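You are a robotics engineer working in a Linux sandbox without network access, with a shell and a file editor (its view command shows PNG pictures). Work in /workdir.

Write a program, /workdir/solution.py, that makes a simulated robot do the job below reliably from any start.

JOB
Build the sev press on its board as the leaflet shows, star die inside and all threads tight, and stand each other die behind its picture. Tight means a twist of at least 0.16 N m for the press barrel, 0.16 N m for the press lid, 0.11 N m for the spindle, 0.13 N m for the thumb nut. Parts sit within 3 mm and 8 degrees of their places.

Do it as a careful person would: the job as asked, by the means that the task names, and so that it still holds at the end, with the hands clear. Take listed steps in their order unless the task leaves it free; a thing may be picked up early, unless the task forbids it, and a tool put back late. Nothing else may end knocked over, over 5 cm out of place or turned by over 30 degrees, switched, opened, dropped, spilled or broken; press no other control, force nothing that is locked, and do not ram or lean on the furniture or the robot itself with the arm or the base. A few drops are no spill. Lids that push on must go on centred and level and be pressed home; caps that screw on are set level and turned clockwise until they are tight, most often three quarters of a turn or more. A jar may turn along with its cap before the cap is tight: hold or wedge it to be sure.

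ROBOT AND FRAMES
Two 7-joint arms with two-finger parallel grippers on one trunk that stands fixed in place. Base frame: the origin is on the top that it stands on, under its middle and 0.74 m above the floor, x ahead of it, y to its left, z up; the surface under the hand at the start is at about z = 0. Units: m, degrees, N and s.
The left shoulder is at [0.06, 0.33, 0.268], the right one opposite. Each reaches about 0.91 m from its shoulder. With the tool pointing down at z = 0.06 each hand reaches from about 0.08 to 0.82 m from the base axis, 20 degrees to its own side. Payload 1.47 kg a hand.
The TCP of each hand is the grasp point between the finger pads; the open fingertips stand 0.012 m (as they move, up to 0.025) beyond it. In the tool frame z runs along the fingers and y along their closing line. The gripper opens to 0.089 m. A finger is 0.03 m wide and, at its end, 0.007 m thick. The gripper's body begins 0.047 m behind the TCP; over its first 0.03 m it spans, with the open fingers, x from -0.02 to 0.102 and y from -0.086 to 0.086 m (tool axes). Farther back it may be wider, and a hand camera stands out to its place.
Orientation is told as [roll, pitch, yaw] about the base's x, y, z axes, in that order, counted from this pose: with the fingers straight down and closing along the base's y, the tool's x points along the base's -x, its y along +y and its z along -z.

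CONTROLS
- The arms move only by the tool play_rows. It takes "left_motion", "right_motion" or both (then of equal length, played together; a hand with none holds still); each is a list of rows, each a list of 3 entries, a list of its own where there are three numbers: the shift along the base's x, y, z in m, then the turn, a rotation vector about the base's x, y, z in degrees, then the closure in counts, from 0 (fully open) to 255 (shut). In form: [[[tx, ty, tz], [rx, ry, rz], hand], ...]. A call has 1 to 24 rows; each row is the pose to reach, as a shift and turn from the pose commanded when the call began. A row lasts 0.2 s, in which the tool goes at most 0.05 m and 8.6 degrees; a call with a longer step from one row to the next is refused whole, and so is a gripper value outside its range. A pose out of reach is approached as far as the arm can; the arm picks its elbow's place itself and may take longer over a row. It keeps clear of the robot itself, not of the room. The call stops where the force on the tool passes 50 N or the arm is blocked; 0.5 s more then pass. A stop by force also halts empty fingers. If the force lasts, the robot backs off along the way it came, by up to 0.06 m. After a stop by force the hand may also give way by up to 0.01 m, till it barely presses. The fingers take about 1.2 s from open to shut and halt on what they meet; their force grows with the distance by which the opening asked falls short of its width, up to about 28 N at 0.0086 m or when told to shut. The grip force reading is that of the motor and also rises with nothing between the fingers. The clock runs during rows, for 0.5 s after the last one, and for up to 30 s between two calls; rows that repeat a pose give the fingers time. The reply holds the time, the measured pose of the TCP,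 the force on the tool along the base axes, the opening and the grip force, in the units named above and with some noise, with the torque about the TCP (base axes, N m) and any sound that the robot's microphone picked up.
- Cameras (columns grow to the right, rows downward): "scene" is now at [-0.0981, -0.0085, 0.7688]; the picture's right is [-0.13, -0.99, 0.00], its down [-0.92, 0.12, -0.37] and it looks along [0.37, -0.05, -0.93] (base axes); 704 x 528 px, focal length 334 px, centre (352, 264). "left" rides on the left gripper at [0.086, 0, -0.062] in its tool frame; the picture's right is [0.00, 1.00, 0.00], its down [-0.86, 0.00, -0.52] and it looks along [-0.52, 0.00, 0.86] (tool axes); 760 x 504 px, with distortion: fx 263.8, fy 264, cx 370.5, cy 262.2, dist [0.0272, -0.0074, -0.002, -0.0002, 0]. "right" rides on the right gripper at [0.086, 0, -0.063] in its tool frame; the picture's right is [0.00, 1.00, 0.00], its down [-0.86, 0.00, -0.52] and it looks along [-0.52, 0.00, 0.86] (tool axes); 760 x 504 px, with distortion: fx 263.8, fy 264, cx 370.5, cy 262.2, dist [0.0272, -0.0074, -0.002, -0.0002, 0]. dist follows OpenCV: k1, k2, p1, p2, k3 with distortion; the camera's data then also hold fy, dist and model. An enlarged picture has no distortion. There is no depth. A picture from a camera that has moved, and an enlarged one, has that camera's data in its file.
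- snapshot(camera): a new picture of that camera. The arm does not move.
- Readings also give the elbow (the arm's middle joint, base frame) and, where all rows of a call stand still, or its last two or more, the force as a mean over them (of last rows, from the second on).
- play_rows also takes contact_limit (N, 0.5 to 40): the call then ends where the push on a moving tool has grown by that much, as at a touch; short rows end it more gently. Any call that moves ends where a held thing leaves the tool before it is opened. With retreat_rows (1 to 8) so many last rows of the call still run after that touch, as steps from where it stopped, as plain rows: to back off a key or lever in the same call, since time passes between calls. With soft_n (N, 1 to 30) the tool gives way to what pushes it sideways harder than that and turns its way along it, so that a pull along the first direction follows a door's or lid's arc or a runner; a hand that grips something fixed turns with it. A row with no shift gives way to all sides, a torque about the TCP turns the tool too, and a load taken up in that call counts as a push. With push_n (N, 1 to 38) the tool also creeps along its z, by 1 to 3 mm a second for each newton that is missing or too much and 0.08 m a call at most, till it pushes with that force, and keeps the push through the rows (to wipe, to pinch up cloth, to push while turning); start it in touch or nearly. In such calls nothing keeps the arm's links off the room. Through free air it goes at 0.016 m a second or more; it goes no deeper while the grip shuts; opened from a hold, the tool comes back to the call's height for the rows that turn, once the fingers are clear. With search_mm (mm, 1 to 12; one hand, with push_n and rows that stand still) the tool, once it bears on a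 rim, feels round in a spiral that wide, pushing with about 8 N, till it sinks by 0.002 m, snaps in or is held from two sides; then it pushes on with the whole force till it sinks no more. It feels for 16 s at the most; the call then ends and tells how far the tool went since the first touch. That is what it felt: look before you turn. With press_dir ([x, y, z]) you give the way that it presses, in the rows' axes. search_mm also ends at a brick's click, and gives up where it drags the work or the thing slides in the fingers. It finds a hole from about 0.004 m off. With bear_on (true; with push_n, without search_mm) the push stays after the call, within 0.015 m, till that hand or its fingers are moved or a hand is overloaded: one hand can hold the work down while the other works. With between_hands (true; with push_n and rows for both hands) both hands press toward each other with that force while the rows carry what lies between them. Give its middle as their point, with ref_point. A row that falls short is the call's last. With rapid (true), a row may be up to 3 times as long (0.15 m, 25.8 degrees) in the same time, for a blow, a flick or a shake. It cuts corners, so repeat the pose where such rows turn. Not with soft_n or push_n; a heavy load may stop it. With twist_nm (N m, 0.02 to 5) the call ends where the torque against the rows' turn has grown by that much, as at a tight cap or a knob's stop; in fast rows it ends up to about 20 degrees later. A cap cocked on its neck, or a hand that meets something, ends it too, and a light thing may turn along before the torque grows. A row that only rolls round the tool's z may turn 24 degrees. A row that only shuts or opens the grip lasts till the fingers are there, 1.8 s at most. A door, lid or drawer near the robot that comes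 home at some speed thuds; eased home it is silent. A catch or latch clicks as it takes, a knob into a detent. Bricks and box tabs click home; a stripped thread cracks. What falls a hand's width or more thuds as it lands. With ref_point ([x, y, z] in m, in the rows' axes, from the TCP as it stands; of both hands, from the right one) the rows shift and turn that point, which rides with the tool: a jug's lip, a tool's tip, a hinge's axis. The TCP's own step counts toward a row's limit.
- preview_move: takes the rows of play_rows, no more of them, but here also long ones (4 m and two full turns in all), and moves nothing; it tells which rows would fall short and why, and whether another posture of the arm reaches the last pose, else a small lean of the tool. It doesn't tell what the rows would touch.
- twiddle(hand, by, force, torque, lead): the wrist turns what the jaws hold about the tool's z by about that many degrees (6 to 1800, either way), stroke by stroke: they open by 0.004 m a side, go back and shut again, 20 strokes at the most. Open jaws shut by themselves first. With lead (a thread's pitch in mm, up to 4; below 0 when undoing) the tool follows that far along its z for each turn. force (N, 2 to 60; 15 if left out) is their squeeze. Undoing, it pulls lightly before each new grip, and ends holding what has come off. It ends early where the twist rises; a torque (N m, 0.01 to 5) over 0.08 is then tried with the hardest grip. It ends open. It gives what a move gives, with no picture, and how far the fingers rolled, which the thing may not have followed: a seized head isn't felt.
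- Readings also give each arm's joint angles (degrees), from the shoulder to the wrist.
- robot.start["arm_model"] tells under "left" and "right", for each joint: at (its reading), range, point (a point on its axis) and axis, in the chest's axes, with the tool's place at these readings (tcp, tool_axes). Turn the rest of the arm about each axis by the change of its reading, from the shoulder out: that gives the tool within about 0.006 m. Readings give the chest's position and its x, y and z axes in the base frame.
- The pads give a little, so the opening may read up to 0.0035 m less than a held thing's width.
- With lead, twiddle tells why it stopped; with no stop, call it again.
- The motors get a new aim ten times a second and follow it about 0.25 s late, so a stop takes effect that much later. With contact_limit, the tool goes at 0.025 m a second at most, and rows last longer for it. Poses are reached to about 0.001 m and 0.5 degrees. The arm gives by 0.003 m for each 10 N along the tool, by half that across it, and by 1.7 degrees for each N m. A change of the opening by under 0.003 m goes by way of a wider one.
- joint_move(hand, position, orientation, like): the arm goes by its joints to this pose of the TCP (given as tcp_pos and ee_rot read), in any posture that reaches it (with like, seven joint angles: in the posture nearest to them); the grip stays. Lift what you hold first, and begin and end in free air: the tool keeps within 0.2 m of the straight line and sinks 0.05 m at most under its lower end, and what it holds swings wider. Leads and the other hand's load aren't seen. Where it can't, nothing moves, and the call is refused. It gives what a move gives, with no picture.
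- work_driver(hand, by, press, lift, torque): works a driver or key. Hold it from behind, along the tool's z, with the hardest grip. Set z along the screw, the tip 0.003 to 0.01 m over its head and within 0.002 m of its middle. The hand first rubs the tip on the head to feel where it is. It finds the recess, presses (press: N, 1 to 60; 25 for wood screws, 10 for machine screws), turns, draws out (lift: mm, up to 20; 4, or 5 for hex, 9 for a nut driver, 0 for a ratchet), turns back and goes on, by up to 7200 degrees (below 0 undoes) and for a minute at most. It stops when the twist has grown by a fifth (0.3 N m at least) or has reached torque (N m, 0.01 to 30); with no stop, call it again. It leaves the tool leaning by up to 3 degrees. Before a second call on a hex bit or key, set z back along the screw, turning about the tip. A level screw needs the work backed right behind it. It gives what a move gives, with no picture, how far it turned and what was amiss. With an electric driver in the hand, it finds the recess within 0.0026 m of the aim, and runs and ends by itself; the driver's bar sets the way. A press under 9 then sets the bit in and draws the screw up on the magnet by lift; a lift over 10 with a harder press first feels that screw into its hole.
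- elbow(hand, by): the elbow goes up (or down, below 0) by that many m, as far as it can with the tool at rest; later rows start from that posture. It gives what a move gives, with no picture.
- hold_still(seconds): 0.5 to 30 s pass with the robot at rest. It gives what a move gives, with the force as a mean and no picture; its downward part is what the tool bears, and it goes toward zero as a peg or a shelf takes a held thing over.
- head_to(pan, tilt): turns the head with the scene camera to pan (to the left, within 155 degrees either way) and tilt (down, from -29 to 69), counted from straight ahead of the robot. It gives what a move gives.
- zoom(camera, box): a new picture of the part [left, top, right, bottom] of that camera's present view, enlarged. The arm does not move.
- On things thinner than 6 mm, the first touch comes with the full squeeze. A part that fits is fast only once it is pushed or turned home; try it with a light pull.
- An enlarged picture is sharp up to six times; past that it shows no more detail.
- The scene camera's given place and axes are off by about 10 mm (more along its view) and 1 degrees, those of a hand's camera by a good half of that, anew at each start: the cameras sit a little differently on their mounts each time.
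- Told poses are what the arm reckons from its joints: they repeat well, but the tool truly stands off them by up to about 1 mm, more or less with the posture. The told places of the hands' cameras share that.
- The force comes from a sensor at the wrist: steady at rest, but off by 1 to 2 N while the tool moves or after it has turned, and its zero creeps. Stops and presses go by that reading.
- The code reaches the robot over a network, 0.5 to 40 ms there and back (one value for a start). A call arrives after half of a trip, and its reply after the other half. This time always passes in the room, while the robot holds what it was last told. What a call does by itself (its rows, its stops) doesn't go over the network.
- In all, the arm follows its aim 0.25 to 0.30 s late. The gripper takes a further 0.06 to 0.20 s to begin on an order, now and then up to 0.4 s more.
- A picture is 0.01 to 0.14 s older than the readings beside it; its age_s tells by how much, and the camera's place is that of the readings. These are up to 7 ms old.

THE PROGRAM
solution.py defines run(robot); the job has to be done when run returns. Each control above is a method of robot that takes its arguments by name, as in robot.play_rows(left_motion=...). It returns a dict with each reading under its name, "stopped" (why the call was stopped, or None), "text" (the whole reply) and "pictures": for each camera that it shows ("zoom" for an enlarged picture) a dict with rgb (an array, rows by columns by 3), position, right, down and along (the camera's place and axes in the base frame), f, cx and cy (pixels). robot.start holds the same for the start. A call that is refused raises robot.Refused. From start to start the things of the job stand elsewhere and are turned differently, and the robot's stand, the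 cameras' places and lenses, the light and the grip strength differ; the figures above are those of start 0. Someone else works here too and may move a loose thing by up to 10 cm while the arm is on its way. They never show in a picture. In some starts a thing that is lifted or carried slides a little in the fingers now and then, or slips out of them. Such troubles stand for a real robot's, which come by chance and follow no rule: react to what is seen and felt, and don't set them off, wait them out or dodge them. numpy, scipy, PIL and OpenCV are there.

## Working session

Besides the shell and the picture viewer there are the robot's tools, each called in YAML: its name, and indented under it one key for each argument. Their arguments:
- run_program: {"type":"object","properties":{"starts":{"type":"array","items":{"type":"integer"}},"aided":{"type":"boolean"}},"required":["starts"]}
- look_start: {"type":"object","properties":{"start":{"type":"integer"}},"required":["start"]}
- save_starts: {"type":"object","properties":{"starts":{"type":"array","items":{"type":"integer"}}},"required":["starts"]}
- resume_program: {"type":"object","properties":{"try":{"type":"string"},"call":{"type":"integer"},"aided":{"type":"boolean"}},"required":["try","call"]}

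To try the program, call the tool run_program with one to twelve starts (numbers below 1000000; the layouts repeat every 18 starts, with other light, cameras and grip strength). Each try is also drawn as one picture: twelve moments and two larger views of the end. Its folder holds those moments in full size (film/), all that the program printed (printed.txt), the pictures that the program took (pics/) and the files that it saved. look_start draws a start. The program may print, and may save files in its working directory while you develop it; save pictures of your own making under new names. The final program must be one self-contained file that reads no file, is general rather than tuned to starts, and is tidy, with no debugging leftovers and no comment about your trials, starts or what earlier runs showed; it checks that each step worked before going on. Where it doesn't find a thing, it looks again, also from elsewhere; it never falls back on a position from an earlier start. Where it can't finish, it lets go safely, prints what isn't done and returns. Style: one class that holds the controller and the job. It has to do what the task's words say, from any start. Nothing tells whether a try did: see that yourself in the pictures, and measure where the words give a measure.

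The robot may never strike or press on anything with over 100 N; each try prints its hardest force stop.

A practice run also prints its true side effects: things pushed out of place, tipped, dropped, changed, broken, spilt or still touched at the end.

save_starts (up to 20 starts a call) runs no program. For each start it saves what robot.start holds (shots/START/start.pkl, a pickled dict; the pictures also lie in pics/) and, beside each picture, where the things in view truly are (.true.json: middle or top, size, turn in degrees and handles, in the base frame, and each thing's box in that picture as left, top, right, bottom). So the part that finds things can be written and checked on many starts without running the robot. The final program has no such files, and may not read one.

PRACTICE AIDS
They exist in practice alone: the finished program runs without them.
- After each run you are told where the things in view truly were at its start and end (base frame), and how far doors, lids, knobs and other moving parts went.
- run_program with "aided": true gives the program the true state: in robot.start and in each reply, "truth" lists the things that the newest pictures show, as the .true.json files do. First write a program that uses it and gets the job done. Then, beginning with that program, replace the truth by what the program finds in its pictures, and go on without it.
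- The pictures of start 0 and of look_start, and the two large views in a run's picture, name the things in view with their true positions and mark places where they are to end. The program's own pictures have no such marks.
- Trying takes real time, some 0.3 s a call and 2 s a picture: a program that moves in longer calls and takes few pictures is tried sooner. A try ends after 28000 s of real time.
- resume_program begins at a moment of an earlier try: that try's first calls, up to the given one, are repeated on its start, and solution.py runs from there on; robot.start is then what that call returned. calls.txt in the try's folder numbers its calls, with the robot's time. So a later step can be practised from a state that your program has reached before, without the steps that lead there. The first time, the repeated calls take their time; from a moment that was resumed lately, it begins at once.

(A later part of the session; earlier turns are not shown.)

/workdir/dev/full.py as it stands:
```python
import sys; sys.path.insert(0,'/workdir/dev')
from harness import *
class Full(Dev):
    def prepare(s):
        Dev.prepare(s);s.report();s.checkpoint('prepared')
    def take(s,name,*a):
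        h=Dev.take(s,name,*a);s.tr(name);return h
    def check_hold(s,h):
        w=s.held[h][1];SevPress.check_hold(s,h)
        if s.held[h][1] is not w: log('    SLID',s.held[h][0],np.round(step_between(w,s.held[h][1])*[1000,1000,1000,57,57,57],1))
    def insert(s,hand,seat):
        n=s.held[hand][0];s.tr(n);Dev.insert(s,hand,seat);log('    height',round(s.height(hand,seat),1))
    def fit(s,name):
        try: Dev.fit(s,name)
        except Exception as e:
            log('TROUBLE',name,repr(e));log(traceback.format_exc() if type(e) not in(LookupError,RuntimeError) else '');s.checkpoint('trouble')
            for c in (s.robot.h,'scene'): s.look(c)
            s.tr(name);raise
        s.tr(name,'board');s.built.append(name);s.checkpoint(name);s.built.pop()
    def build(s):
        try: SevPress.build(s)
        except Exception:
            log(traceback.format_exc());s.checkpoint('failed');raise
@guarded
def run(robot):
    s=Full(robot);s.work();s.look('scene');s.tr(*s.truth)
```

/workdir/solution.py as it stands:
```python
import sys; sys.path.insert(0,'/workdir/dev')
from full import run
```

```bash
cd /workdir; sed -n 400,760p src/f_job.py
```

```text
            raise RuntimeError(f"can't find room to set down the {name}")
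        self.steer(hand, shift(z=-0.001) @ chosen[3][0], contact_limit=3)
        del self.held[hand]
        self.grip(hand, (width + 12) * MM)
        self.move(hand, self.aim[hand] @ shift(z=-0.07), length=0.008)

    def hand_over(self, giver):
        """Holds a part out upright, for the other hand to take it from above. Gives that hand."""
        name, within = self.held[giver]
        upright = STANDING if name in SPARE_DIES else np.eye(4)
        options = [(abs(wrap(np.degrees(np.arctan2(tool[1, 2], tool[0, 2])) + 85 * SIDE[giver])) / 30 + 10 * abs(x - 0.45) + 10 * z,
                    giver, tool, [tool @ shift(z=-0.13)], at)
                   for x, z, yaw in itertools.product((0.33, 0.39, 0.45), (0.2, 0.25, 0.3), range(0, 360, 15))
                   for at in [shift(x, -0.04 * SIDE[giver], z) @ turn("z", yaw) @ upright] for tool in [at @ inverse(within)]]
        chosen = self.travel_cheaply(options)
        if chosen is None:
            raise RuntimeError(f"can't hold out the {name}")
        self.check_hold(giver)
        self.steer(giver, chosen[4] @ inverse(self.held[giver][1]))
        self.things[name] = chosen[4]
        hovering = self.hover(name, [OTHER[giver]])
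        if hovering is None:
            raise RuntimeError(f"can't pass the {name} to the other hand")
        hand, within = hovering
        self.close_in(hand, name, within, GRIPS[name].width)
        self.forget(name)
        self.held = {hand: (name, within)}
        self.grip(giver, self.opening(giver) + 0.016)
        self.move(giver, self.aim[giver] @ shift(z=-0.13), length=0.015)
        self.check_hold(hand)
        return hand

    def fetch(self, name):
        """Gets a part into a hand, the right way up for fitting it, however it lies. Gives the hand,
        or None if the part has fallen into its seat."""
        for _ in range(7):
            if name not in self.things:
                self.hunt(name)
            if self.carrier.get(name) == SEATS[name].mate:
                return None
            offset = carry(inverse(self.things[SEATS[name].mate]), self.things[name][:3, 3])
            if name == "star die" and (np.abs(offset) < [0.015, 0.015, 0.02]).all():
                self.level_star()
                continue
            stands = name in self.carrier or (name not in DIES and self.things[name][2, 2] > 0.999)
            hand = self.take(name) if stands else None
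            if hand:
                return hand
            hand = self.pick_up(name)
            if hand is None:
                self.drag(name)
                continue
            within = self.held[hand][1]
            _, way = self.outlook(name, within, self.width[hand] / MM)
            if way == "pass":
                return self.hand_over(hand)
            if way == "fit":
                self.held[hand] = name, within if name == "star die" else pose(within[:3, 3]) @ inverse(STANDING)
                return hand
            self.set_down(hand)
        raise RuntimeError(f"can't stand the {name} up")

    # ---- putting

    def seats(self, name):
        """The poses that a part may take on its mate, in the mate's frame, each with a cost."""
        seat, along_board = SEATS[name], yaw_of(self.things["board"]) - yaw_of(self.things[SEATS[name].mate])
        yaws = np.arange(0, 360, seat.step) + along_board * (name == "spindle")
        x, y = self.slots[name] if name in SPARE_DIES else (POCKET * (name == "die ring"), 0)
        return [(shift(x * MM, y * MM, seat.height * MM) @ turn("z", yaw) @ (STANDING if name in SPARE_DIES else np.eye(4)),
                 abs(wrap(yaw - along_board, 180)) / 10 if name == "cross handle" else 0) for yaw in yaws]

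    def bring(self, hand):
        """Carries what the hand holds over its seat. Gives the seat in its mate's frame."""
        name, within = self.held[hand]
        mate, _, entry, _, _ = SEATS[name]
        for _ in range(3):
            choices = [(hand, self.things[mate] @ at @ inverse(within), cost) for at, cost in self.seats(name)]
            beneath = [part for part in self.built if part in PRESS and name in PRESS]
            choices = self.ranked(choices, GRIPS[name].leaving, ["board", *beneath], 60 * (name in THREADS))
            number = self.travel([(hand, shift(z=(entry + 25) * MM) @ tool, [tool]) for hand, tool in choices])
            if number is None:
                raise LookupError(f"the {hand} hand can't reach the place of the {name}")
            seat = inverse(self.things[mate]) @ choices[number][1] @ within
            if self.locate(hand, "board", 0.008):
                return seat
            self.find_again(hand, "board")
        raise RuntimeError("can't measure the board")

    def over(self, hand, seat, height):
        """The tool's pose at which the held part is so many mm over its seat."""
        name, within = self.held[hand]
        return shift(z=height * MM) @ self.things[SEATS[name].mate] @ seat @ inverse(within)

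    def height(self, hand, seat):
        return (self.tool(hand) - self.over(hand, seat, 0))[2, 3] / MM

    def in_slot(self, hand):
        """Whether the held die, eased off its rest, meets a wall on both sides."""
        middle, pushes = shift(z=0.002) @ self.aim[hand], []
        for side in (1, -1):
            self.move(hand, middle, middle @ shift(y=side * 0.002), length=0.002, rest=4)
            pushes.append(self.readings[hand + "_mean force"] @ middle[:3, 1])
        self.move(hand, middle, shift(z=-0.002) @ middle, length=0.002)
        return pushes[1] - pushes[0] > 1.5

    def is_in(self, hand, seat):
        """Whether the held part has gone into its seat, though it may have slid in the fingers."""
        name = self.held[hand][0]
        enough = SEATS[name].rest + (4 if name in DROPPED_IN else 2.5 if name == "spindle" else 1.8)
        if self.height(hand, seat) > enough and name != "piston":
            self.check_hold(hand)
        return self.height(hand, seat) <= enough or (name in SPARE_DIES and self.in_slot(hand))

    def insert(self, hand, seat):
        """Lines the held part up with its seat and lowers it in; where it stays on the rim, feels for the way in."""
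        name = self.held[hand][0]
        mate, _, entry, rest, _ = SEATS[name]
        marker = "board" if name == "cross handle" else mate
        for attempt in range(3):
            if attempt:
                self.locate(hand, "board", 0.008)
            for height in (12, 3):
                self.check_hold(hand)
                if (mate != "board" or height < 12) and not self.locate(hand, marker, 0.002):
                    self.locate(hand, "board", 0.008)
                if self.steer(hand, self.over(hand, seat, entry + height), contact_limit=5):
                    break
            self.steer(hand, self.over(hand, seat, rest - (0 if name in DROPPED_IN else 2)), length=0.002, contact_limit=4)
            if self.is_in(hand, seat):
                return
            if name not in DROPPED_IN:
                self.play(hand, [self.aim[hand]] * 3, push_n=6, search_mm=2.5, press_dir=[0, 0, -1])
                if self.is_in(hand, seat):
                    return
            self.lift(hand, max(entry + 15 - self.height(hand, seat), 12) * MM, length=0.005)
        raise LookupError(f"the {name} doesn't go in")

    def put_in(self, hand):
        """Takes what the hand holds into its seat, in another posture if the arm falls short. Gives the seat."""
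        while True:
            dead_ends = len(self.dead_ends[hand])
            try:
                seat = self.bring(hand)
                self.insert(hand, seat)
                return seat
            except LookupError:
                if len(self.dead_ends[hand]) == dead_ends or dead_ends > 12:
                    raise
                self.lift(hand, 0.03, length=0.005)

    def twist(self, hand):
        """The twist about the tool's axis that resists a clockwise turn."""
        return self.readings[hand + "_ft_torque"][2]

    def centre_on(self, hand, name, height):
        """Brings the open fingers to their place on a part that stands so many mm over its seat."""
        self.grip(hand, GRIPS[name].leaving * MM)
        self.locate(hand, "board", 0.004)
        guess = shift(z=height * MM) @ self.things[name]
        place, at = self.grasps(name, guess)[0][:3, 3], self.sighting(hand, name, guess)
        self.steer(hand, pointing_down(place if at is None else np.r_[at[:2, 3], place[2]], tool_yaw(self.aim[hand])),
                   contact_limit=6)

    def screw(self, hand, name):
        """Runs a part that is set on its thread down to its seat. Tells whether it stopped there, and not before."""
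        pitch, rolled = THREADS[name].pitch, 0
        whole = SEATS[name].rest / pitch * 360
        if self.aim[hand][2, 2] > -0.998:
            self.centre_on(hand, name, SEATS[name].rest)
        for _ in range(8):
            reply = self.call("twiddle", hand=hand, by=min(whole + 400 - rolled, 1080), force=20, torque=0.08, lead=pitch)
            self.aim[hand] = self.tool(hand)
            rolled += reply["fingers rolled"]
            self.centre_on(hand, name, max(0, 0.95 * whole - rolled) / 360 * pitch)
            if reply["stopped"] and rolled > 0.8 * whole:
                return True
            if rolled > whole + 300:
                break
        return False

    def unscrew(self, hand, name):
        """Takes off a part that didn't run down its thread as it should."""
        pitch = THREADS[name].pitch
        for _ in range(3):
            reply = self.call("twiddle", hand=hand, by=-1080, force=20, lead=-pitch)
            if reply["stopped"]:
                break
        self.aim[hand] = self.tool(hand)
        if not self.shut(hand, GRIPS[name].width) or self.move(hand, shift(z=0.03) @ self.aim[hand], length=0.005, contact_limit=6):
            raise RuntimeError(f"the {name} neither runs down its thread nor comes off")

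    def tighten(self, hand, name):
        """Turns a part on in small steps, till the twist is well over what counts as tight or rises no more."""
        thread, zero, twists = THREADS[name], self.twist(hand), [0, 0]
        self.grip(hand, 0)
        if thread.tight > 0.15:
            self.move(hand, shift(z=-0.001) @ self.aim[hand])
        while len(twists) < 36 and max(twists) < thread.goal:
            self.play(hand, [self.aim[hand] @ turn("z", 1.5)] * 3)
            twists.append(self.twist(hand) - zero)
            if len(twists) > 12 and max(twists[-8:]) <= max(twists[:-8]) and sorted(twists)[-2] > max(thread.tight, 0.15):
                break
        if max(twists) < thread.goal and sorted(twists)[-2] < thread.tight:
            raise RuntimeError(f"the {name} doesn't get tight")
        print(f"The {name} is tight at {max(twists):.2f} N m.")

    def sighting(self, camera, name, seat):
        """The pose of a part that should be at this seat, or None if it doesn't show there."""
        view = self.look_at(camera, name, seat)
        right = view["camera"][:3, 0] * [1, 1, 0]
        plane = np.c_[right, UP, np.cross(right, UP)]
        at, share = self.measure(view, name, seat, 0.003, 0, slack_of((0.7, 0.7, 3), (1, 1, 3)), plane)
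        return at if share > FOUND else None

    def sits(self, camera, name):
        """Whether a part is seen where it was meant to go. The height of thin ones shows poorly."""
        at = self.sighting(camera, name, self.things[name])
        if at is None:
            return False
        step = step_between(self.things[name], at)
        return (np.linalg.norm(step[:2]) < 0.003 and np.degrees(np.linalg.norm(step[3:5])) < 5
                and abs(step[2]) < (0.008 if name in SPARE_DIES or name == "spindle" else 0.003))

    def read_square(self, hand):
        """Measures how the square on the spindle is turned."""
        at = self.things["spindle"]
        view = self.look(hand, at[:3, 3] + 0.088 * UP, 0.014)
        best = []
        for yaw in range(0, 90, 10):
            edges = visible_edges(view, SQUARE, at @ turn("z", yaw), view["hands"])
            fit, _ = fit_edges([(view, edges)], search_edges(view, edges, at @ turn("z", yaw), 0.001, 5),
                               at @ turn("z", yaw), RESTING)
            best.append((edge_score(view, moved(fit, edges), np.zeros((1, 3)), edge_field(view, 1.5))[0], yaw_of(fit)))
        self.things["spindle"] = pose(at[:3, 3]) @ turn("z", max(best)[1])

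    def install(self, hand):
        """Puts what the hand holds in its place and fastens it there."""
        seat = self.put_in(hand)
        self.fasten(hand, *self.held.pop(hand), seat)

    def fasten(self, hand, name, within, seat):
        """Screws down a part that is set on its thread, lets go of it and checks it in its place.
        A barrel that won't take its thread is upside down."""
        mate = SEATS[name].mate
        self.things[name], self.carrier[name] = self.things[mate] @ seat, mate
        if name in THREADS:
            if not self.screw(hand, name):
                self.unscrew(hand, name)
                self.held[hand] = name, turned_over(name, within) if name == "press barrel" else within
                self.forget(name)
                raise LookupError(f"the {name} didn't take its thread")
            self.tighten(hand, name)
        self.grip(hand, GRIPS[name].leaving * MM)
        for height in (0.045, 0.03):
            self.lift(hand, height, length=0.01)
            self.locate(hand, "board", 0.008)
            if self.sits(hand, name):
                break
            if mate != "board":
                self.locate(hand, mate, 0.004)
        else:
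            self.forget(name)
            raise (RuntimeError if name in THREADS else LookupError)(f"the {name} doesn't sit in its place")
        if name == "spindle":
            self.locate(hand, name, 0.002)
            self.read_square(hand)

    def fit(self, name):
        """Fits a part, and before it its mate if that has been taken out again. One that has fallen
        onto its thread is screwed down from there."""
        mate = SEATS[name].mate
        if mate in SEATS and mate not in self.carrier:
            self.fit(mate)
        hand = self.fetch(name)
        if hand:
            self.install(hand)
        elif name in THREADS:
            hand, within = self.seize(name) or (None, None)
            if hand is None:
                raise RuntimeError(f"can't get at the {name}")
            self.fasten(hand, name, within, self.seats(name)[0][0])

    def let_go(self):
        """Takes empty fingers away from the work, and sets down what a hand still holds."""
        for hand in HANDS:
            if hand in self.held:
                self.things.pop(self.held[hand][0], None)
                self.width[hand] = self.opening(hand)
                if self.opening(hand) < 0.0012:
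                    del self.held[hand]
            if hand not in self.held and self.aim[hand][2, 3] < HIGH - 0.01:
                self.grip(hand, self.opening(hand) + 0.012)
                with contextlib.suppress(LookupError):
                    self.move(hand, self.aim[hand] @ shift(z=-0.06), length=0.02)
        for hand in list(self.held):
            self.move(hand, shift(z=0.03) @ self.aim[hand], length=0.005, contact_limit=6)
            self.set_down(hand)

    def persist(self, step, *arguments):
        """Does a step, and begins it again where a part was missed, lost or wouldn't go in."""
        reason = None
        for _ in range(12):
            try:
                if reason:
                    self.let_go()
                return step(*arguments)
            except LookupError as trouble:
                print(f"Setback: {trouble}.")
                reason = trouble
        raise RuntimeError(reason)

    def add(self, name):
        """Fits a part. The job goes on without a spare die that can't be fitted, but not without a part of the press."""
        try:
            self.persist(self.fit, name)
            self.built.append(name)
        except RuntimeError as trouble:
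            if name in PRESS:
                raise
            print(f"Going on without the {name}: {trouble}.")
            self.let_go()

    def inspect(self):
        """The dies that were stood in their slots but show there neither from the head nor from close by."""
        for hand in HANDS:
            self.park(hand)
        self.locate("scene", "board", 0.005)
        doubtful = [name for name in self.built if name in SPARE_DIES and not self.sits("scene", name)]
        return [name for name in doubtful
                if not any(self.locate(view["name"], "board", 0.008) and self.sits(view["name"], name)
                           for view in self.views_around(self.things[name][:3, 3], 0.17))]

    def build(self):
        self.prepare()
        self.persist(self.draw_out)
        for name in SPARE_DIES + PRESS:
            self.add(name)
        for name in self.inspect():
            print(f"Setback: the {name} doesn't show in its slot any more.")
            self.built.remove(name)
            self.forget(name)
            self.add(name)

    def work(self):
        """Does the job as far as it can be done, takes the hands away and tells what is left."""
        troubles = RuntimeError, LookupError, ValueError, cv2.error, self.robot.Refused
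        try:
            self.build()
        except troubles as trouble:
            print(f"Stopped: {trouble}.")
        for step in (self.let_go, lambda: self.park("left"), lambda: self.park("right")):
            with contextlib.suppress(*troubles):
                step()
        left = [name for name in SPARE_DIES + PRESS if name not in self.built]
        print("Not fitted: " + ", ".join(left) + "." if left else "The press is built and the dies stand in their slots.")


def run(robot):
    SevPress(robot).work()
```

```bash
cd /workdir; cat dev/build.sh; dev/build.sh; cp dev/job.py solution.py; python3 -m py_compile solution.py && wc -l solution.py; head -30 solution.py; grep -n "open(\|truth\|pickle\|import " solution.py; rm -rf /tmp/src_051; cp -r src /tmp/src_051
```

```text
#!/bin/bash
cat /workdir/src/*.py > /workdir/dev/job.py
2172 solution.py
"""Builds the sev press on its board, as its leaflet shows, with two arms.

Every thing of the job has a small model (edges, solids, colours). The models are found in the
pictures by colour and then fitted to the edges. The cameras are calibrated on the board. Each part
is measured where it stands, again in the fingers, and once more where it was put.

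Poses are 4 x 4 matrices in the base frame, in metres; the models are written in millimetres.
"""
import collections
import contextlib
import itertools

import cv2
import numpy as np
from scipy.optimize import least_squares
from scipy.spatial.transform import Rotation

MM = 0.001
UP = np.array([0.0, 0.0, 1.0])


# ---------------------------------------------------------------- poses

def pose(place=(0, 0, 0), axes=np.eye(3)):
    result = np.eye(4)
    result[:3, :3], result[:3, 3] = axes, place
    return result


def shift(x=0.0, y=0.0, z=0.0):
9:import collections
10:import contextlib
11:import itertools
13:import cv2
14:import numpy as np
15:from scipy.optimize import least_squares
16:from scipy.spatial.transform import Rotation
```

run_program:
  starts: [114,115,116,117,118,119,120,121,122,123,124,125]

```text
start 114: the program ran to its end; ended at 1228 s after 535 calls; force stops 0; side effects: none; picture: runs/051_start114/film.png
truly, at the start (base frame, m): press board middle [0.218, -0.03, 0.012], turned -93.0 degrees; die ring middle [0.378, 0.315, 0.01], turned 5.0 degrees; fine die middle [0.318, -0.218, 0.029], turned -88.0 degrees; coarse die middle [0.198, -0.222, 0.029], turned -88.0 degrees; ribbon die middle [0.378, -0.216, 0.029], turned -88.0 degrees; three hole die middle [0.258, -0.22, 0.029], turned -88.0 degrees; star die middle [0.199, -0.329, 0.026], turned -97.0 degrees; piston middle [0.354, -0.042, 0.037], turned 77.0 degrees; cross handle middle [0.366, 0.192, 0.008], turned -134.0 degrees; press barrel middle [0.167, 0.222, 0.048], turned 13.0 degrees; press lid middle [0.189, 0.448, 0.014], turned -103.0 degrees; spindle middle [0.278, -0.338, 0.062], turned -97.0 degrees; thumb nut middle [0.189, 0.289, 0.01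], turned -9.0 degrees; sev press leaflet middle [0.541, -0.137, 0.133], turned -97.0 degrees; die holder middle [0.288, -0.219, 0.009], turned -88.0 degrees; parts holder middle [0.238, -0.333, 0.02], turned -97.0 degrees
truly, at the end (base frame, m): press board middle [0.218, -0.03, 0.012], turned -93.0 degrees; die ring middle [0.222, 0.035, 0.026], turned -36.0 degrees; fine die middle [0.257, -0.058, 0.036], turned -93.0 degrees; coarse die middle [0.252, -0.124, 0.036], turned 87.0 degrees; ribbon die middle [0.199, -0.054, 0.036], turned -94.0 degrees; three hole die middle [0.196, -0.121, 0.036], turned -93.0 degrees; piston middle [0.222, 0.034, 0.059], turned 92.0 degrees; cross handle middle [0.222, 0.034, 0.182], turned 85.0 degrees; press barrel middle [0.222, 0.035, 0.07], turned 53.0 degrees; press lid middle [0.222, 0.035, 0.12], turned -130.0 degrees; spindle middle [0.222, 0.035, 0.147], turned -3.0 degrees; thumb nut middle [0.222, 0.035, 0.196], turned -27.0 degrees; parts holder middle [0.238, -0.333, 0.02], turned -97.0 degrees; die holder middle [0.288, -0.219, 0.009], turned -88.0 degrees
The press barrel is tight at 0.26 N m.
The press lid is tight at 0.25 N m.
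The spindle is tight at 0.19 N m.
The thumb nut is tight at 0.18 N m.
The press is built and the dies stand in their slots.

start 115: the program ran to its end; ended at 996 s after 469 calls; force stops 0; side effects: none; picture: runs/051_start115/film.png
truly, at the start (base frame, m): press board middle [0.311, -0.025, 0.012], turned -107.0 degrees; die ring middle [0.37, 0.386, 0.01], turned 0.0 degrees; fine die middle [0.336, -0.253, 0.029], turned -89.0 degrees; coarse die middle [0.216, -0.255, 0.029], turned -89.0 degrees; ribbon die middle [0.396, -0.251, 0.029], turned -89.0 degrees; three hole die middle [0.276, -0.254, 0.029], turned -89.0 degrees; star die middle [0.238, -0.38, 0.026], turned -117.0 degrees; piston middle [0.582, 0.17, 0.037], turned 140.0 degrees; cross handle middle [0.459, -0.029, 0.008], turned 96.0 degrees; press barrel middle [0.562, 0.314, 0.048], turned -84.0 degrees; press lid middle [0.325, 0.199, 0.014], turned 113.0 degrees; spindle middle [0.309, -0.417, 0.062], turned -117.0 degrees; thumb nut middle [0.275, 0.27, 0.01], turned 169.0 degrees; die holder middle [0.306, -0.253, 0.009], turned -89.0 degrees; sev press leaflet middle [0.618, -0.095, 0.133], turned -86.0 degrees; parts holder middle [0.274, -0.398, 0.02], turned -117.0 degrees
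truly, at the end (base frame, m): press board middle [0.311, -0.025, 0.012], turned -107.0 degrees; die ring middle [0.331, 0.037, 0.026], turned -50.0 degrees; fine die middle [0.342, -0.061, 0.036], turned -107.0 degrees; coarse die middle [0.323, -0.125, 0.036], turned -107.0 degrees; ribbon die middle [0.288, -0.044, 0.036], turned -107.0 degrees; three hole die middle [0.267, -0.108, 0.036], turned -107.0 degrees; piston middle [0.331, 0.037, 0.059], turned -19.0 degrees; cross handle middle [0.331, 0.037, 0.182], turned 72.0 degrees; press barrel middle [0.331, 0.037, 0.07], turned -80.0 degrees; press lid middle [0.331, 0.037, 0.119], turned 173.0 degrees; spindle middle [0.331, 0.037, 0.146], turned -17.0 degrees; thumb nut middle [0.331, 0.037, 0.196], turned -174.0 degrees; parts holder middle [0.274, -0.398, 0.02], turned -117.0 degrees; die holder middle [0.306, -0.253, 0.009], turned -89.0 degrees
The press barrel is tight at 0.29 N m.
The press lid is tight at 0.29 N m.
The spindle is tight at 0.18 N m.
The thumb nut is tight at 0.17 N m.
The press is built and the dies stand in their slots.

start 116: the program ran to its end; ended at 1127 s after 555 calls; force stops 0; side effects: none; picture: runs/051_start116/film.png
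truly, at the start (base frame, m): press board middle [0.344, -0.026, 0.012], turned 98.0 degrees; die ring middle [0.12, 0.198, 0.01], turned 42.0 degrees; fine die middle [0.395, -0.236, 0.029], turned -76.0 degrees; coarse die middle [0.279, -0.265, 0.029], turned -76.0 degrees; ribbon die middle [0.453, -0.222, 0.029], turned -76.0 degrees; three hole die middle [0.337, -0.25, 0.029], turned -76.0 degrees; star die middle [0.294, -0.379, 0.026], turned -104.0 degrees; piston middle [0.191, -0.111, 0.037], turned 64.0 degrees; cross handle middle [0.205, 0.117, 0.008], turned 95.0 degrees; press barrel middle [0.481, -0.052, 0.048], turned -67.0 degrees; press lid middle [0.361, 0.187, 0.014], turned -92.0 degrees; spindle middle [0.372, -0.399, 0.062], turned -104.0 degrees; thumb nut middle [0.479, 0.34, 0.01], turned -167.0 degrees; sev press leaflet middle [0.648, 0.042, 0.133], turned -96.0 degrees; die holder middle [0.366, -0.243, 0.009], turned -76.0 degrees; parts holder middle [0.333, -0.389, 0.02], turned -104.0 degrees
truly, at the end (base frame, m): press board middle [0.344, -0.026, 0.012], turned 98.0 degrees; die ring middle [0.353, -0.09, 0.026], turned 156.0 degrees; fine die middle [0.301, -0.006, 0.035], turned -83.0 degrees; coarse die middle [0.292, 0.06, 0.035], turned -82.0 degrees; ribbon die middle [0.358, 0.001, 0.035], turned -82.0 degrees; three hole die middle [0.348, 0.068, 0.036], turned -82.0 degrees; cross handle middle [0.353, -0.09, 0.182], turned 100.0 degrees; press barrel middle [0.353, -0.09, 0.07], turned 21.0 degrees; press lid middle [0.353, -0.09, 0.12], turned -44.0 degrees; spindle middle [0.353, -0.09, 0.147], turned 12.0 degrees; thumb nut middle [0.353, -0.09, 0.196], turned -174.0 degrees; parts holder middle [0.333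, -0.389, 0.02], turned -104.0 degrees; die holder middle [0.366, -0.243, 0.009], turned -76.0 degrees
Setback: the ribbon die slipped out of the fingers.
Setback: the star die slipped out of the fingers.
Setback: the star die slipped out of the fingers.
The press barrel is tight at 0.25 N m.
The press lid is tight at 0.22 N m.
The spindle is tight at 0.17 N m.
The thumb nut is tight at 0.19 N m.
The press is built and the dies stand in their slots.

start 117: the program ran to its end; ended at 990 s after 448 calls; force stops 0; side effects: none; picture: runs/051_start117/film.png
truly, at the start (base frame, m): press board middle [0.338, 0.07, 0.012], turned -90.0 degrees; die ring middle [0.4, 0.498, 0.01], turned -136.0 degrees; fine die middle [0.324, -0.154, 0.029], turned -101.0 degrees; coarse die middle [0.207, -0.131, 0.029], turned -101.0 degrees; ribbon die middle [0.383, -0.166, 0.029], turned -101.0 degrees; three hole die middle [0.265, -0.142, 0.029], turned -101.0 degrees; star die middle [0.238, -0.319, 0.026], turned -63.0 degrees; piston middle [0.206, 0.202, 0.037], turned 172.0 degrees; cross handle middle [0.27, 0.328, 0.008], turned -45.0 degrees; press barrel middle [0.469, 0.11, 0.048], turned -22.0 degrees; press lid middle [0.375, 0.298, 0.014], turned 171.0 degrees; spindle middle [0.309, -0.283, 0.062], turned -63.0 degrees; thumb nut middle [0.395, 0.396, 0.01], turned -170.0 degrees; die holder middle [0.295, -0.148, 0.009], turned -101.0 degrees; sev press leaflet middle [0.628, 0.157, 0.133], turned -87.0 degrees; parts holder middle [0.273, -0.301, 0.02], turned -63.0 degrees
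truly, at the end (base frame, m): press board middle [0.334, 0.07, 0.012], turned -89.0 degrees; die ring middle [0.333, 0.135, 0.026], turned 89.0 degrees; fine die middle [0.375, 0.046, 0.036], turned -89.0 degrees; coarse die middle [0.376, -0.021, 0.036], turned -89.0 degrees; ribbon die middle [0.318, 0.045, 0.036], turned -89.0 degrees; three hole die middle [0.32, -0.022, 0.036], turned -89.0 degrees; piston middle [0.333, 0.135, 0.059], turned 143.0 degrees; cross handle middle [0.332, 0.135, 0.182], turned -88.0 degrees; press barrel middle [0.333, 0.135, 0.07], turned 31.0 degrees; press lid middle [0.333, 0.135, 0.12], turned -155.0 degrees; spindle middle [0.333, 0.135, 0.146], turned 91.0 degrees; thumb nut middle [0.333, 0.135, 0.196], turned -41.0 degrees; parts holder middle [0.273, -0.301, 0.02], turned -63.0 degrees
The press barrel is tight at 0.29 N m.
The press lid is tight at 0.28 N m.
The spindle is tight at 0.18 N m.
The thumb nut is tight at 0.20 N m.
The press is built and the dies stand in their slots.

start 118: the program ran to its end; ended at 1109 s after 545 calls; force stops 0; side effects: none; picture: runs/051_start118/film.png
truly, at the start (base frame, m): press board middle [0.265, -0.089, 0.012], turned -89.0 degrees; die ring middle [0.389, 0.121, 0.01], turned -24.0 degrees; fine die middle [0.3, -0.294, 0.029], turned -93.0 degrees; coarse die middle [0.18, -0.287, 0.029], turned -93.0 degrees; ribbon die middle [0.36, -0.297, 0.029], turned -93.0 degrees; three hole die middle [0.24, -0.29, 0.029], turned -93.0 degrees; star die middle [0.247, -0.428, 0.026], turned -75.0 degrees; piston middle [0.122, -0.079, 0.037], turned 81.0 degrees; cross handle middle [0.397, -0.029, 0.008], turned -112.0 degrees; press barrel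 middle [0.382, 0.248, 0.048], turned 152.0 degrees; press lid middle [0.228, 0.212, 0.014], turned -158.0 degrees; spindle middle [0.324, -0.407, 0.062], turned -75.0 degrees; thumb nut middle [0.425, 0.353, 0.01], turned 55.0 degrees; sev press leaflet middle [0.602, -0.019, 0.133], turned -94.0 degrees; die holder middle [0.27, -0.292, 0.009], turned -93.0 degrees; parts holder middle [0.286, -0.417, 0.02], turned -75.0 degrees
truly, at the end (base frame, m): press board middle [0.264, -0.088, 0.012], turned -89.0 degrees; die ring middle [0.264, -0.023, 0.026], turned -92.0 degrees; fine die middle [0.305, -0.112, 0.036], turned -89.0 degrees; coarse die middle [0.306, -0.179, 0.036], turned -89.0 degrees; ribbon die middle [0.248, -0.113, 0.035], turned -89.0 degrees; three hole die middle [0.249, -0.18, 0.035], turned -89.0 degrees; cross handle middle [0.263, -0.022, 0.182], turned -89.0 degrees; press barrel middle [0.264, -0.023, 0.07], turned 176.0 degrees; press lid middle [0.264, -0.023, 0.119], turned -106.0 degrees; spindle middle [0.264, -0.023, 0.146], turned 90.0 degrees; thumb nut middle [0.264, -0.023, 0.196], turned 41.0 degrees; parts holder middle [0.286, -0.417, 0.02], turned -75.0 degrees; die holder middle [0.293, -0.284, 0.009], turned -93.0 degrees
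Setback: the ribbon die slipped out of the fingers.
Setback: the ribbon die slipped out of the fingers.
The press barrel is tight at 0.29 N m.
The press lid is tight at 0.27 N m.
The spindle is tight at 0.17 N m.
The thumb nut is tight at 0.18 N m.
The press is built and the dies stand in their slots.

start 119: the program ran to its end; ended at 962 s after 441 calls; force stops 0; side effects: none; picture: runs/051_start119/film.png
truly, at the start (base frame, m): press board middle [0.309, 0.077, 0.012], turned -94.0 degrees; die ring middle [0.279, 0.511, 0.01], turned 166.0 degrees; fine die middle [0.333, -0.156, 0.029], turned -87.0 degrees; coarse die middle [0.213, -0.162, 0.029], turned -87.0 degrees; ribbon die middle [0.393, -0.153, 0.029], turned -87.0 degrees; three hole die middle [0.273, -0.159, 0.029], turned -87.0 degrees; star die middle [0.227, -0.274, 0.026], turned -116.0 degrees; piston middle [0.365, 0.413, 0.037], turned 32.0 degrees; cross handle middle [0.493, -0.02, 0.008], turned 82.0 degrees; press barrel middle [0.367, 0.282, 0.048], turned 160.0 degrees; press lid middle [0.498, 0.377, 0.014], turned 92.0 degrees; spindle middle [0.298, -0.31, 0.062], turned -116.0 degrees; thumb nut middle [0.268, 0.256, 0.01], turned 127.0 degrees; die holder middle [0.303, -0.157, 0.009], turned -87.0 degrees; parts holder middle [0.263, -0.292, 0.02], turned -116.0 degrees; sev press leaflet middle [0.66, 0.106, 0.133], turned -88.0 degrees
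truly, at the end (base frame, m): press board middle [0.307, 0.077, 0.012], turned -95.0 degrees; die ring middle [0.312, 0.141, 0.026], turned 83.0 degrees; fine die middle [0.346, 0.049, 0.036], turned -95.0 degrees; coarse die middle [0.34, -0.018, 0.036], turned -95.0 degrees; ribbon die middle [0.288, 0.053, 0.036], turned -94.0 degrees; three hole die middle [0.283, -0.014, 0.036], turned -95.0 degrees; piston middle [0.313, 0.142, 0.059], turned -4.0 degrees; cross handle middle [0.312, 0.142, 0.183], turned 91.0 degrees; press barrel middle [0.312, 0.141, 0.07], turned -158.0 degrees; press lid middle [0.312, 0.141, 0.12], turned 116.0 degrees; spindle middle [0.312, 0.141, 0.147], turned 0.0 degrees; thumb nut middle [0.312, 0.141, 0.196], turned 130.0 degrees; parts holder middle [0.263, -0.292, 0.02], turned -116.0 degrees
The press barrel is tight at 0.30 N m.
The press lid is tight at 0.25 N m.
The spindle is tight at 0.17 N m.
The thumb nut is tight at 0.18 N m.
The press is built and the dies stand in their slots.

start 120: the program ran to its end; ended at 1111 s after 527 calls; force stops 0; side effects: none; picture: runs/051_start120/film.png
truly, at the start (base frame, m): press board middle [0.339, -0.027, 0.012], turned -89.0 degrees; die ring middle [0.188, -0.083, 0.01], turned -88.0 degrees; fine die middle [0.432, -0.258, 0.029], turned -89.0 degrees; coarse die middle [0.312, -0.259, 0.029], turned -89.0 degrees; ribbon die middle [0.492, -0.258, 0.029], turned -89.0 degrees; three hole die middle [0.372, -0.259, 0.029], turned -89.0 degrees; star die middle [0.328, -0.359, 0.026], turned -105.0 degrees; piston middle [0.485, -0.097, 0.037], turned -37.0 degrees; cross handle middle [0.391, 0.195, 0.008], turned -112.0 degrees; press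 barrel middle [0.483, 0.143, 0.048], turned -7.0 degrees; press lid middle [0.159, 0.197, 0.014], turned 123.0 degrees; spindle middle [0.406, -0.38, 0.062], turned -105.0 degrees; thumb nut middle [0.273, 0.392, 0.01], turned -100.0 degrees; die holder middle [0.402, -0.259, 0.009], turned -89.0 degrees; parts holder middle [0.367, -0.37, 0.02], turned -105.0 degrees; sev press leaflet middle [0.658, -0.026, 0.133], turned -93.0 degrees
truly, at the end (base frame, m): press board middle [0.336, -0.026, 0.012], turned -88.0 degrees; die ring middle [0.333, 0.039, 0.026], turned -30.0 degrees; fine die middle [0.377, -0.05, 0.036], turned -88.0 degrees; coarse die middle [0.38, -0.117, 0.036], turned -88.0 degrees; ribbon die middle [0.32, -0.052, 0.036], turned -88.0 degrees; three hole die middle [0.322, -0.119, 0.036], turned -87.0 degrees; star die middle [0.333, 0.039, 0.021], turned -119.0 degrees; piston middle [0.333, 0.039, 0.059], turned -2.0 degrees; cross handle middle [0.333, 0.039, 0.182], turned 91.0 degrees; press barrel middle [0.333, 0.039, 0.07], turned 20.0 degrees; press lid middle [0.333, 0.039, 0.12], turned -165.0 degrees; spindle middle [0.333, 0.039, 0.147], turned 4.0 degrees; thumb nut middle [0.333, 0.039, 0.196], turned 168.0 degrees; parts holder middle [0.367, -0.37, 0.02], turned -105.0 degrees; die holder middle [0.404, -0.259, 0.009], turned -89.0 degrees
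Setback: the star die slipped out of the fingers.
Setback: the star die slipped out of the fingers.
The press barrel is tight at 0.29 N m.
The press lid is tight at 0.26 N m.
The spindle is tight at 0.18 N m.
The thumb nut is tight at 0.19 N m.
The press is built and the dies stand in their slots.

start 121: the program ran to its end; ended at 981 s after 470 calls; force stops 0; side effects: none; picture: runs/051_start121/film.png
truly, at the start (base frame, m): press board middle [0.299, -0.092, 0.012], turned -95.0 degrees; die ring middle [0.152, 0.213, 0.01], turned -25.0 degrees; fine die middle [0.324, -0.297, 0.029], turned -93.0 degrees; coarse die middle [0.204, -0.29, 0.029], turned -93.0 degrees; ribbon die middle [0.384, -0.301, 0.029], turned -93.0 degrees; three hole die middle [0.264, -0.294, 0.029], turned -93.0 degrees; star die middle [0.308, -0.429, 0.026], turned -82.0 degrees; piston middle [0.307, 0.245, 0.037], turned 142.0 degrees; cross handle middle [0.584, 0.229, 0.008], turned 155.0 degrees; press barrel middle [0.451, -0.093, 0.048], turned 123.0 degrees; press lid middle [0.275, 0.13, 0.014], turned 136.0 degrees; spindle middle [0.387, -0.417, 0.062], turned -82.0 degrees; thumb nut middle [0.466, 0.024, 0.01], turned 22.0 degrees; sev press leaflet middle [0.617, -0.112, 0.133], turned -95.0 degrees; parts holder middle [0.347, -0.423, 0.02], turned -82.0 degrees; die holder middle [0.294, -0.296, 0.009], turned -93.0 degrees
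truly, at the end (base frame, m): press board middle [0.299, -0.092, 0.012], turned -95.0 degrees; die ring middle [0.304, -0.028, 0.026], turned -37.0 degrees; fine die middle [0.336, -0.121, 0.036], turned -95.0 degrees; coarse die middle [0.331, -0.187, 0.035], turned -94.0 degrees; ribbon die middle [0.28, -0.116, 0.035], turned -95.0 degrees; three hole die middle [0.275, -0.183, 0.036], turned -94.0 degrees; cross handle middle [0.305, -0.027, 0.183], turned 86.0 degrees; press barrel middle [0.304, -0.028, 0.07], turned -159.0 degrees; press lid middle [0.304, -0.028, 0.12], turned -160.0 degrees; spindle middle [0.304, -0.028, 0.147], turned 85.0 degrees; thumb nut middle [0.304, -0.028, 0.196], turned 65.0 degrees; parts holder middle [0.347, -0.423, 0.02], turned -82.0 degrees; die holder middle [0.294, -0.296, 0.009], turned -93.0 degrees
The press barrel is tight at 0.26 N m.
The press lid is tight at 0.23 N m.
The spindle is tight at 0.18 N m.
The thumb nut is tight at 0.18 N m.
The press is built and the dies stand in their slots.

start 122: the program ran to its end; ended at 2006 s after 1082 calls; force stops 0; side effects: sev die coarse on the floor; picture: runs/051_start122/film.png
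truly, at the start (base frame, m): press board middle [0.323, -0.063, 0.012], turned 8.0 degrees; die ring middle [0.406, 0.126, 0.01], turned -8.0 degrees; fine die middle [0.277, -0.206, 0.029], turned -93.0 degrees; coarse die middle [0.157, -0.199, 0.029], turned -93.0 degrees; ribbon die middle [0.337, -0.21, 0.029], turned -93.0 degrees; three hole die middle [0.217, -0.203, 0.029], turned -93.0 degrees; star die middle [0.366, -0.371, 0.026], turned -79.0 degrees; piston middle [0.176, 0.165, 0.037], turned -43.0 degrees; cross handle middle [0.28, 0.109, 0.008], turned 89.0 degrees; press barrel middle [0.281, 0.386, 0.048], turned -96.0 degrees; press lid middle [0.396, 0.247, 0.014], turned -158.0 degrees; spindle middle [0.444, -0.355, 0.062], turned -79.0 degrees; thumb nut middle [0.485, 0.11, 0.01], turned 135.0 degrees; parts holder middle [0.405, -0.363, 0.02], turned -79.0 degrees; die holder middle [0.247, -0.205, 0.009], turned -93.0 degrees; sev press leaflet middle [0.652, -0.098, 0.133], turned -91.0 degrees
truly, at the end (base frame, m): press board middle [0.323, -0.063, 0.012], turned 8.0 degrees; die ring middle [0.259, -0.072, 0.026], turned -54.0 degrees; fine die middle [0.342, -0.02, 0.035], turned 9.0 degrees; ribbon die middle [0.351, -0.075, 0.035], turned -171.0 degrees; three hole die middle [0.417, -0.066, 0.036], turned 8.0 degrees; cross handle middle [0.26, -0.072, 0.182], turned 9.0 degrees; press barrel middle [0.259, -0.072, 0.07], turned 38.0 degrees; press lid middle [0.259, -0.072, 0.12], turned -33.0 degrees; spindle middle [0.259, -0.072, 0.147], turned 7.0 degrees; thumb nut middle [0.259, -0.072, 0.196], turned -68.0 degrees; parts holder middle [0.405, -0.363, 0.02], turned -79.0 degrees; die holder middle [0.247, -0.205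, 0.009], turned -93.0 degrees
Setback: the coarse die slipped out of the fingers.
Going on without the coarse die: can't find the coarse die.
Setback: the press barrel slipped out of the fingers.
Setback: the press barrel didn't take its thread.
The press barrel is tight at 0.26 N m.
Setback: the press lid slipped out of the fingers.
Setback: the fingers missed the press lid.
The press lid is tight at 0.22 N m.
The spindle is tight at 0.18 N m.
The thumb nut is tight at 0.19 N m.
Not fitted: coarse die.

start 123: the program ran to its end; ended at 967 s after 448 calls; force stops 0; side effects: none; picture: runs/051_start123/film.png
truly, at the start (base frame, m): press board middle [0.328, 0.104, 0.012], turned -91.0 degrees; die ring middle [0.367, 0.529, 0.01], turned -133.0 degrees; fine die middle [0.32, -0.097, 0.029], turned -75.0 degrees; coarse die middle [0.204, -0.128, 0.029], turned -75.0 degrees; ribbon die middle [0.378, -0.082, 0.029], turned -75.0 degrees; three hole die middle [0.262, -0.112, 0.029], turned -75.0 degrees; star die middle [0.334, -0.281, 0.026], turned -86.0 degrees; piston middle [0.454, 0.213, 0.037], turned -16.0 degrees; cross handle middle [0.495, 0.436, 0.008], turned -169.0 degrees; press barrel middle [0.266, 0.323, 0.048], turned 93.0 degrees; press lid middle [0.388, 0.308, 0.014], turned -172.0 degrees; spindle middle [0.414, -0.276, 0.062], turned -86.0 degrees; thumb nut middle [0.181, 0.173, 0.01], turned 11.0 degrees; die holder middle [0.291, -0.105, 0.009], turned -75.0 degrees; sev press leaflet middle [0.653, 0.112, 0.133], turned -85.0 degrees; parts holder middle [0.374, -0.278, 0.02], turned -86.0 degrees
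truly, at the end (base frame, m): press board middle [0.326, 0.105, 0.012], turned -92.0 degrees; die ring middle [0.328, 0.17, 0.026], turned 146.0 degrees; fine die middle [0.366, 0.078, 0.036], turned -91.0 degrees; coarse die middle [0.364, 0.012, 0.035], turned -92.0 degrees; ribbon die middle [0.309, 0.08, 0.035], turned -92.0 degrees; three hole die middle [0.306, 0.013, 0.036], turned -92.0 degrees; piston middle [0.327, 0.169, 0.059], turned -20.0 degrees; cross handle middle [0.328, 0.17, 0.182], turned 86.0 degrees; press barrel middle [0.328, 0.17, 0.07], turned 76.0 degrees; press lid middle [0.328, 0.17, 0.12], turned -137.0 degrees; spindle middle [0.328, 0.17, 0.147], turned -2.0 degrees; thumb nut middle [0.328, 0.17, 0.196], turned 23.0 degrees; parts holder middle [0.374, -0.278, 0.02], turned -86.0 degrees
The press barrel is tight at 0.28 N m.
The press lid is tight at 0.26 N m.
The spindle is tight at 0.18 N m.
The thumb nut is tight at 0.20 N m.
The press is built and the dies stand in their slots.

start 124: the program ran to its end; ended at 1028 s after 497 calls; force stops 0; side effects: none; picture: runs/051_start124/film.png
truly, at the start (base frame, m): press board middle [0.326, -0.118, 0.012], turned -79.0 degrees; die ring middle [0.316, 0.297, 0.01], turned -145.0 degrees; fine die middle [0.393, -0.339, 0.029], turned -81.0 degrees; coarse die middle [0.275, -0.359, 0.029], turned -81.0 degrees; ribbon die middle [0.452, -0.329, 0.029], turned -81.0 degrees; three hole die middle [0.334, -0.349, 0.029], turned -81.0 degrees; star die middle [0.232, -0.48, 0.026], turned -100.0 degrees; piston middle [0.307, 0.171, 0.037], turned -3.0 degrees; cross handle middle [0.472, 0.075, 0.008], turned -74.0 degrees; press barrel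 middle [0.155, 0.192, 0.048], turned -82.0 degrees; press lid middle [0.158, 0.072, 0.014], turned 159.0 degrees; spindle middle [0.311, -0.494, 0.062], turned -100.0 degrees; thumb nut middle [0.326, 0.082, 0.01], turned -68.0 degrees; die holder middle [0.364, -0.344, 0.009], turned -81.0 degrees; parts holder middle [0.271, -0.487, 0.02], turned -100.0 degrees; sev press leaflet middle [0.617, -0.226, 0.133], turned -83.0 degrees
truly, at the end (base frame, m): press board middle [0.324, -0.12, 0.012], turned -81.0 degrees; die ring middle [0.314, -0.055, 0.026], turned 157.0 degrees; fine die middle [0.368, -0.137, 0.036], turned -81.0 degrees; coarse die middle [0.379, -0.204, 0.036], turned -80.0 degrees; ribbon die middle [0.312, -0.147, 0.036], turned -81.0 degrees; three hole die middle [0.323, -0.213, 0.036], turned 99.0 degrees; piston middle [0.313, -0.055, 0.059], turned -22.0 degrees; cross handle middle [0.314, -0.056, 0.182], turned -79.0 degrees; press barrel middle [0.314, -0.055, 0.07], turned -16.0 degrees; press lid middle [0.314, -0.055, 0.12], turned -154.0 degrees; spindle middle [0.314, -0.055, 0.147], turned 10.0 degrees; thumb nut middle [0.314, -0.055, 0.196], turned -40.0 degrees; parts holder middle [0.271, -0.487, 0.02], turned -100.0 degrees; die holder middle [0.364, -0.344, 0.009], turned -81.0 degrees; header post middle [0.363, 0.79, 0.099], turned -90.0 degrees; header post middle [0.413, 0.79, 0.099], turned -90.0 degrees
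The press barrel is tight at 0.23 N m.
The press lid is tight at 0.25 N m.
The spindle is tight at 0.19 N m.
The thumb nut is tight at 0.20 N m.
The press is built and the dies stand in their slots.

start 125: the program ran to its end; ended at 1092 s after 536 calls; force stops 0; side effects: none; picture: runs/051_start125/film.png
truly, at the start (base frame, m): press board middle [0.236, 0.018, 0.012], turned -93.0 degrees; die ring middle [0.002, 0.126, 0.01], turned -170.0 degrees; fine die middle [0.306, -0.186, 0.029], turned -84.0 degrees; coarse die middle [0.186, -0.197, 0.029], turned -84.0 degrees; ribbon die middle [0.366, -0.18, 0.029], turned -84.0 degrees; three hole die middle [0.246, -0.192, 0.029], turned -84.0 degrees; star die middle [0.322, -0.34, 0.026], turned -77.0 degrees; piston middle [0.354, -0.02, 0.037], turned -68.0 degrees; cross handle middle [0.376, 0.156, 0.008], turned -45.0 degrees; press barrel middle [0.365, 0.361, 0.048], turned 110.0 degrees; press lid middle [0.174, 0.251, 0.014], turned 12.0 degrees; spindle middle [0.4, -0.322, 0.062], turned -77.0 degrees; thumb nut middle [0.235, 0.346, 0.01], turned 113.0 degrees; die holder middle [0.276, -0.189, 0.009], turned -84.0 degrees; sev press leaflet middle [0.571, -0.01, 0.133], turned -90.0 degrees; parts holder middle [0.361, -0.331, 0.02], turned -77.0 degrees
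truly, at the end (base frame, m): press board middle [0.235, 0.019, 0.012], turned -93.0 degrees; die ring middle [0.238, 0.084, 0.026], turned -35.0 degrees; fine die middle [0.273, -0.007, 0.036], turned -93.0 degrees; coarse die middle [0.271, -0.075, 0.036], turned -93.0 degrees; ribbon die middle [0.217, -0.005, 0.036], turned -92.0 degrees; three hole die middle [0.214, -0.072, 0.036], turned -93.0 degrees; star die middle [0.238, 0.084, 0.021], turned 90.0 degrees; piston middle [0.238, 0.085, 0.059], turned -57.0 degrees; cross handle middle [0.237, 0.084, 0.182], turned -95.0 degrees; press barrel middle [0.238, 0.084, 0.07], turned 93.0 degrees; press lid middle [0.238, 0.084, 0.119], turned 18.0 degrees; spindle middle [0.238, 0.084, 0.146], turned -3.0 degrees; thumb nut middle [0.238, 0.084, 0.196], turned 168.0 degrees; parts holder middle [0.361, -0.331, 0.02], turned -77.0 degrees; die holder middle [0.276, -0.188, 0.009], turned -84.0 degrees
The press barrel is tight at 0.28 N m.
The press lid is tight at 0.28 N m.
The spindle is tight at 0.19 N m.
Setback: the thumb nut slipped out of the fingers.
The thumb nut is tight at 0.21 N m.
The press is built and the dies stand in their slots.
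```

```bash
cd /workdir; cat dev/verify.py; cat dev/sheet.py; ls runs/051_start122 | head -20; head -150 runs/051_start122/calls.txt | cut -c1-170 | tail -90
```

```text
import sys;sys.path.insert(0,'/workdir/dev')
from sheet import *
items=[]
for d in sorted(glob.glob('/workdir/runs/%03d_*'%int(sys.argv[1])),key=lambda d:int(d.split('start')[1])):
    k=d.split('start')[1];z=zooms(d);tw=[int(l.split()[0]) for l in open(d+'/calls.txt') if 'twiddle' in l]
    if not tw: continue
    before=[p for i,p in z if i[0]<tw[0]]
    def starness(p):
        im=cv2.imread(p).astype(float);h,w=im.shape[:2];c=im[h//4:3*h//4,w//3:2*w//3]
        return ((c[...,2]>1.8*c[...,0])&(c[...,2]>90)).mean()
    back=int(dict(a.split('=') for a in sys.argv[2:]).get(k,10))
    items+=[(k+' star',before[-back]),(k+' end',z[-5][1])]
sheet(items,6,255,'/workdir/pics/o.png')
import sys,glob,os,cv2,numpy as np
def zooms(d):
    calls=[l.split() for l in open(d+'/calls.txt')]
    ids=[(int(c[0]),float(c[1])) for c in calls if c[-1]=='zoom']
    pics=sorted(glob.glob(d+'/pics/*_zoom.png'),key=lambda p:int(os.path.basename(p).split('_')[0]))
    return list(zip(ids[-len(pics):],pics))
def sheet(items,cols,w,out):
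    h=w*2//3;ims=[]
    for lab,p in items:
        im=cv2.resize(cv2.imread(p),(w,h),interpolation=cv2.INTER_AREA);cv2.putText(im,lab,(3,13),0,0.45,(0,0,0),3);cv2.putText(im,lab,(3,13),0,0.45,(0,255,255),1);ims.append(im)
    while len(ims)%cols: ims.append(np.zeros_like(ims[0]))
    cv2.imwrite(out,np.vstack([np.hstack(ims[i:i+cols]) for i in range(0,len(ims),cols)]))
if __name__=='__main__':
    d='/workdir/runs/%03d_start%s'%(int(sys.argv[1]),sys.argv[2]);a,b=int(sys.argv[3]),int(sys.argv[4])
    z=[('%d %.0fs'%i,p) for i,p in zooms(d) if a<=i[0]<=b];print(len(z))
    cols=int(sys.argv[5]) if len(sys.argv)>5 else 9
    sheet(z,cols,1530//cols,'/workdir/pics/o.png')
calls.txt
film
film.png
pics
printed.txt
solution.py
61 100.4 s play_rows
62 100.4 s zoom
63 101.9 s play_rows
64 104.2 s play_rows
65 105.9 s play_rows
66 108.0 s play_rows
67 108.1 s preview_move
68 113.0 s play_rows
69 113.0 s zoom
70 115.0 s play_rows
71 115.0 s zoom
72 116.7 s play_rows
73 119.5 s play_rows
74 121.1 s play_rows
75 123.0 s play_rows
76 123.0 s zoom
77 123.3 s zoom
78 124.6 s play_rows
79 124.6 s preview_move
80 125.1 s preview_move
81 127.0 s play_rows
82 129.6 s joint_move
83 129.6 s preview_move
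84 129.8 s preview_move
85 134.8 s joint_move
86 136.5 s play_rows
87 136.5 s preview_move
88 140.3 s play_rows
89 140.3 s zoom
90 142.2 s play_rows
91 142.2 s zoom
92 143.8 s play_rows
93 146.1 s play_rows
94 147.6 s play_rows
95 149.8 s play_rows
96 150.4 s preview_move
97 152.8 s play_rows
98 154.1 s joint_move
99 155.3 s joint_move
100 156.7 s joint_move
101 158.1 s joint_move
102 159.7 s joint_move
103 161.4 s joint_move
104 163.4 s play_rows
105 163.4 s preview_move
106 167.1 s play_rows
107 167.2 s zoom
108 167.3 s preview_move
109 170.8 s play_rows
110 170.8 s zoom
111 170.9 s preview_move
112 176.2 s play_rows
113 177.4 s play_rows
114 177.4 s zoom
115 183.1 s preview_move
116 186.0 s play_rows
117 186.0 s zoom
118 186.2 s preview_move
119 190.9 s play_rows
120 190.9 s zoom
121 191.1 s preview_move
122 196.4 s play_rows
123 198.7 s play_rows
124 198.8 s zoom
125 198.9 s preview_move
126 201.2 s play_rows
127 205.0 s joint_move
128 205.1 s zoom
129 205.1 s zoom
130 205.1 s zoom
131 205.2 s zoom
132 205.4 s preview_move
133 208.6 s play_rows
134 208.6 s zoom
135 208.7 s preview_move
136 212.2 s play_rows
137 212.2 s zoom
138 212.4 s preview_move
139 217.7 s play_rows
140 218.8 s play_rows
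141 218.8 s zoom
142 219.2 s preview_move
143 224.5 s play_rows
144 224.5 s zoom
145 224.9 s preview_move
146 228.4 s play_rows
147 228.4 s zoom
148 228.9 s preview_move
149 228.9 s preview_move
150 228.9 s preview_move
```

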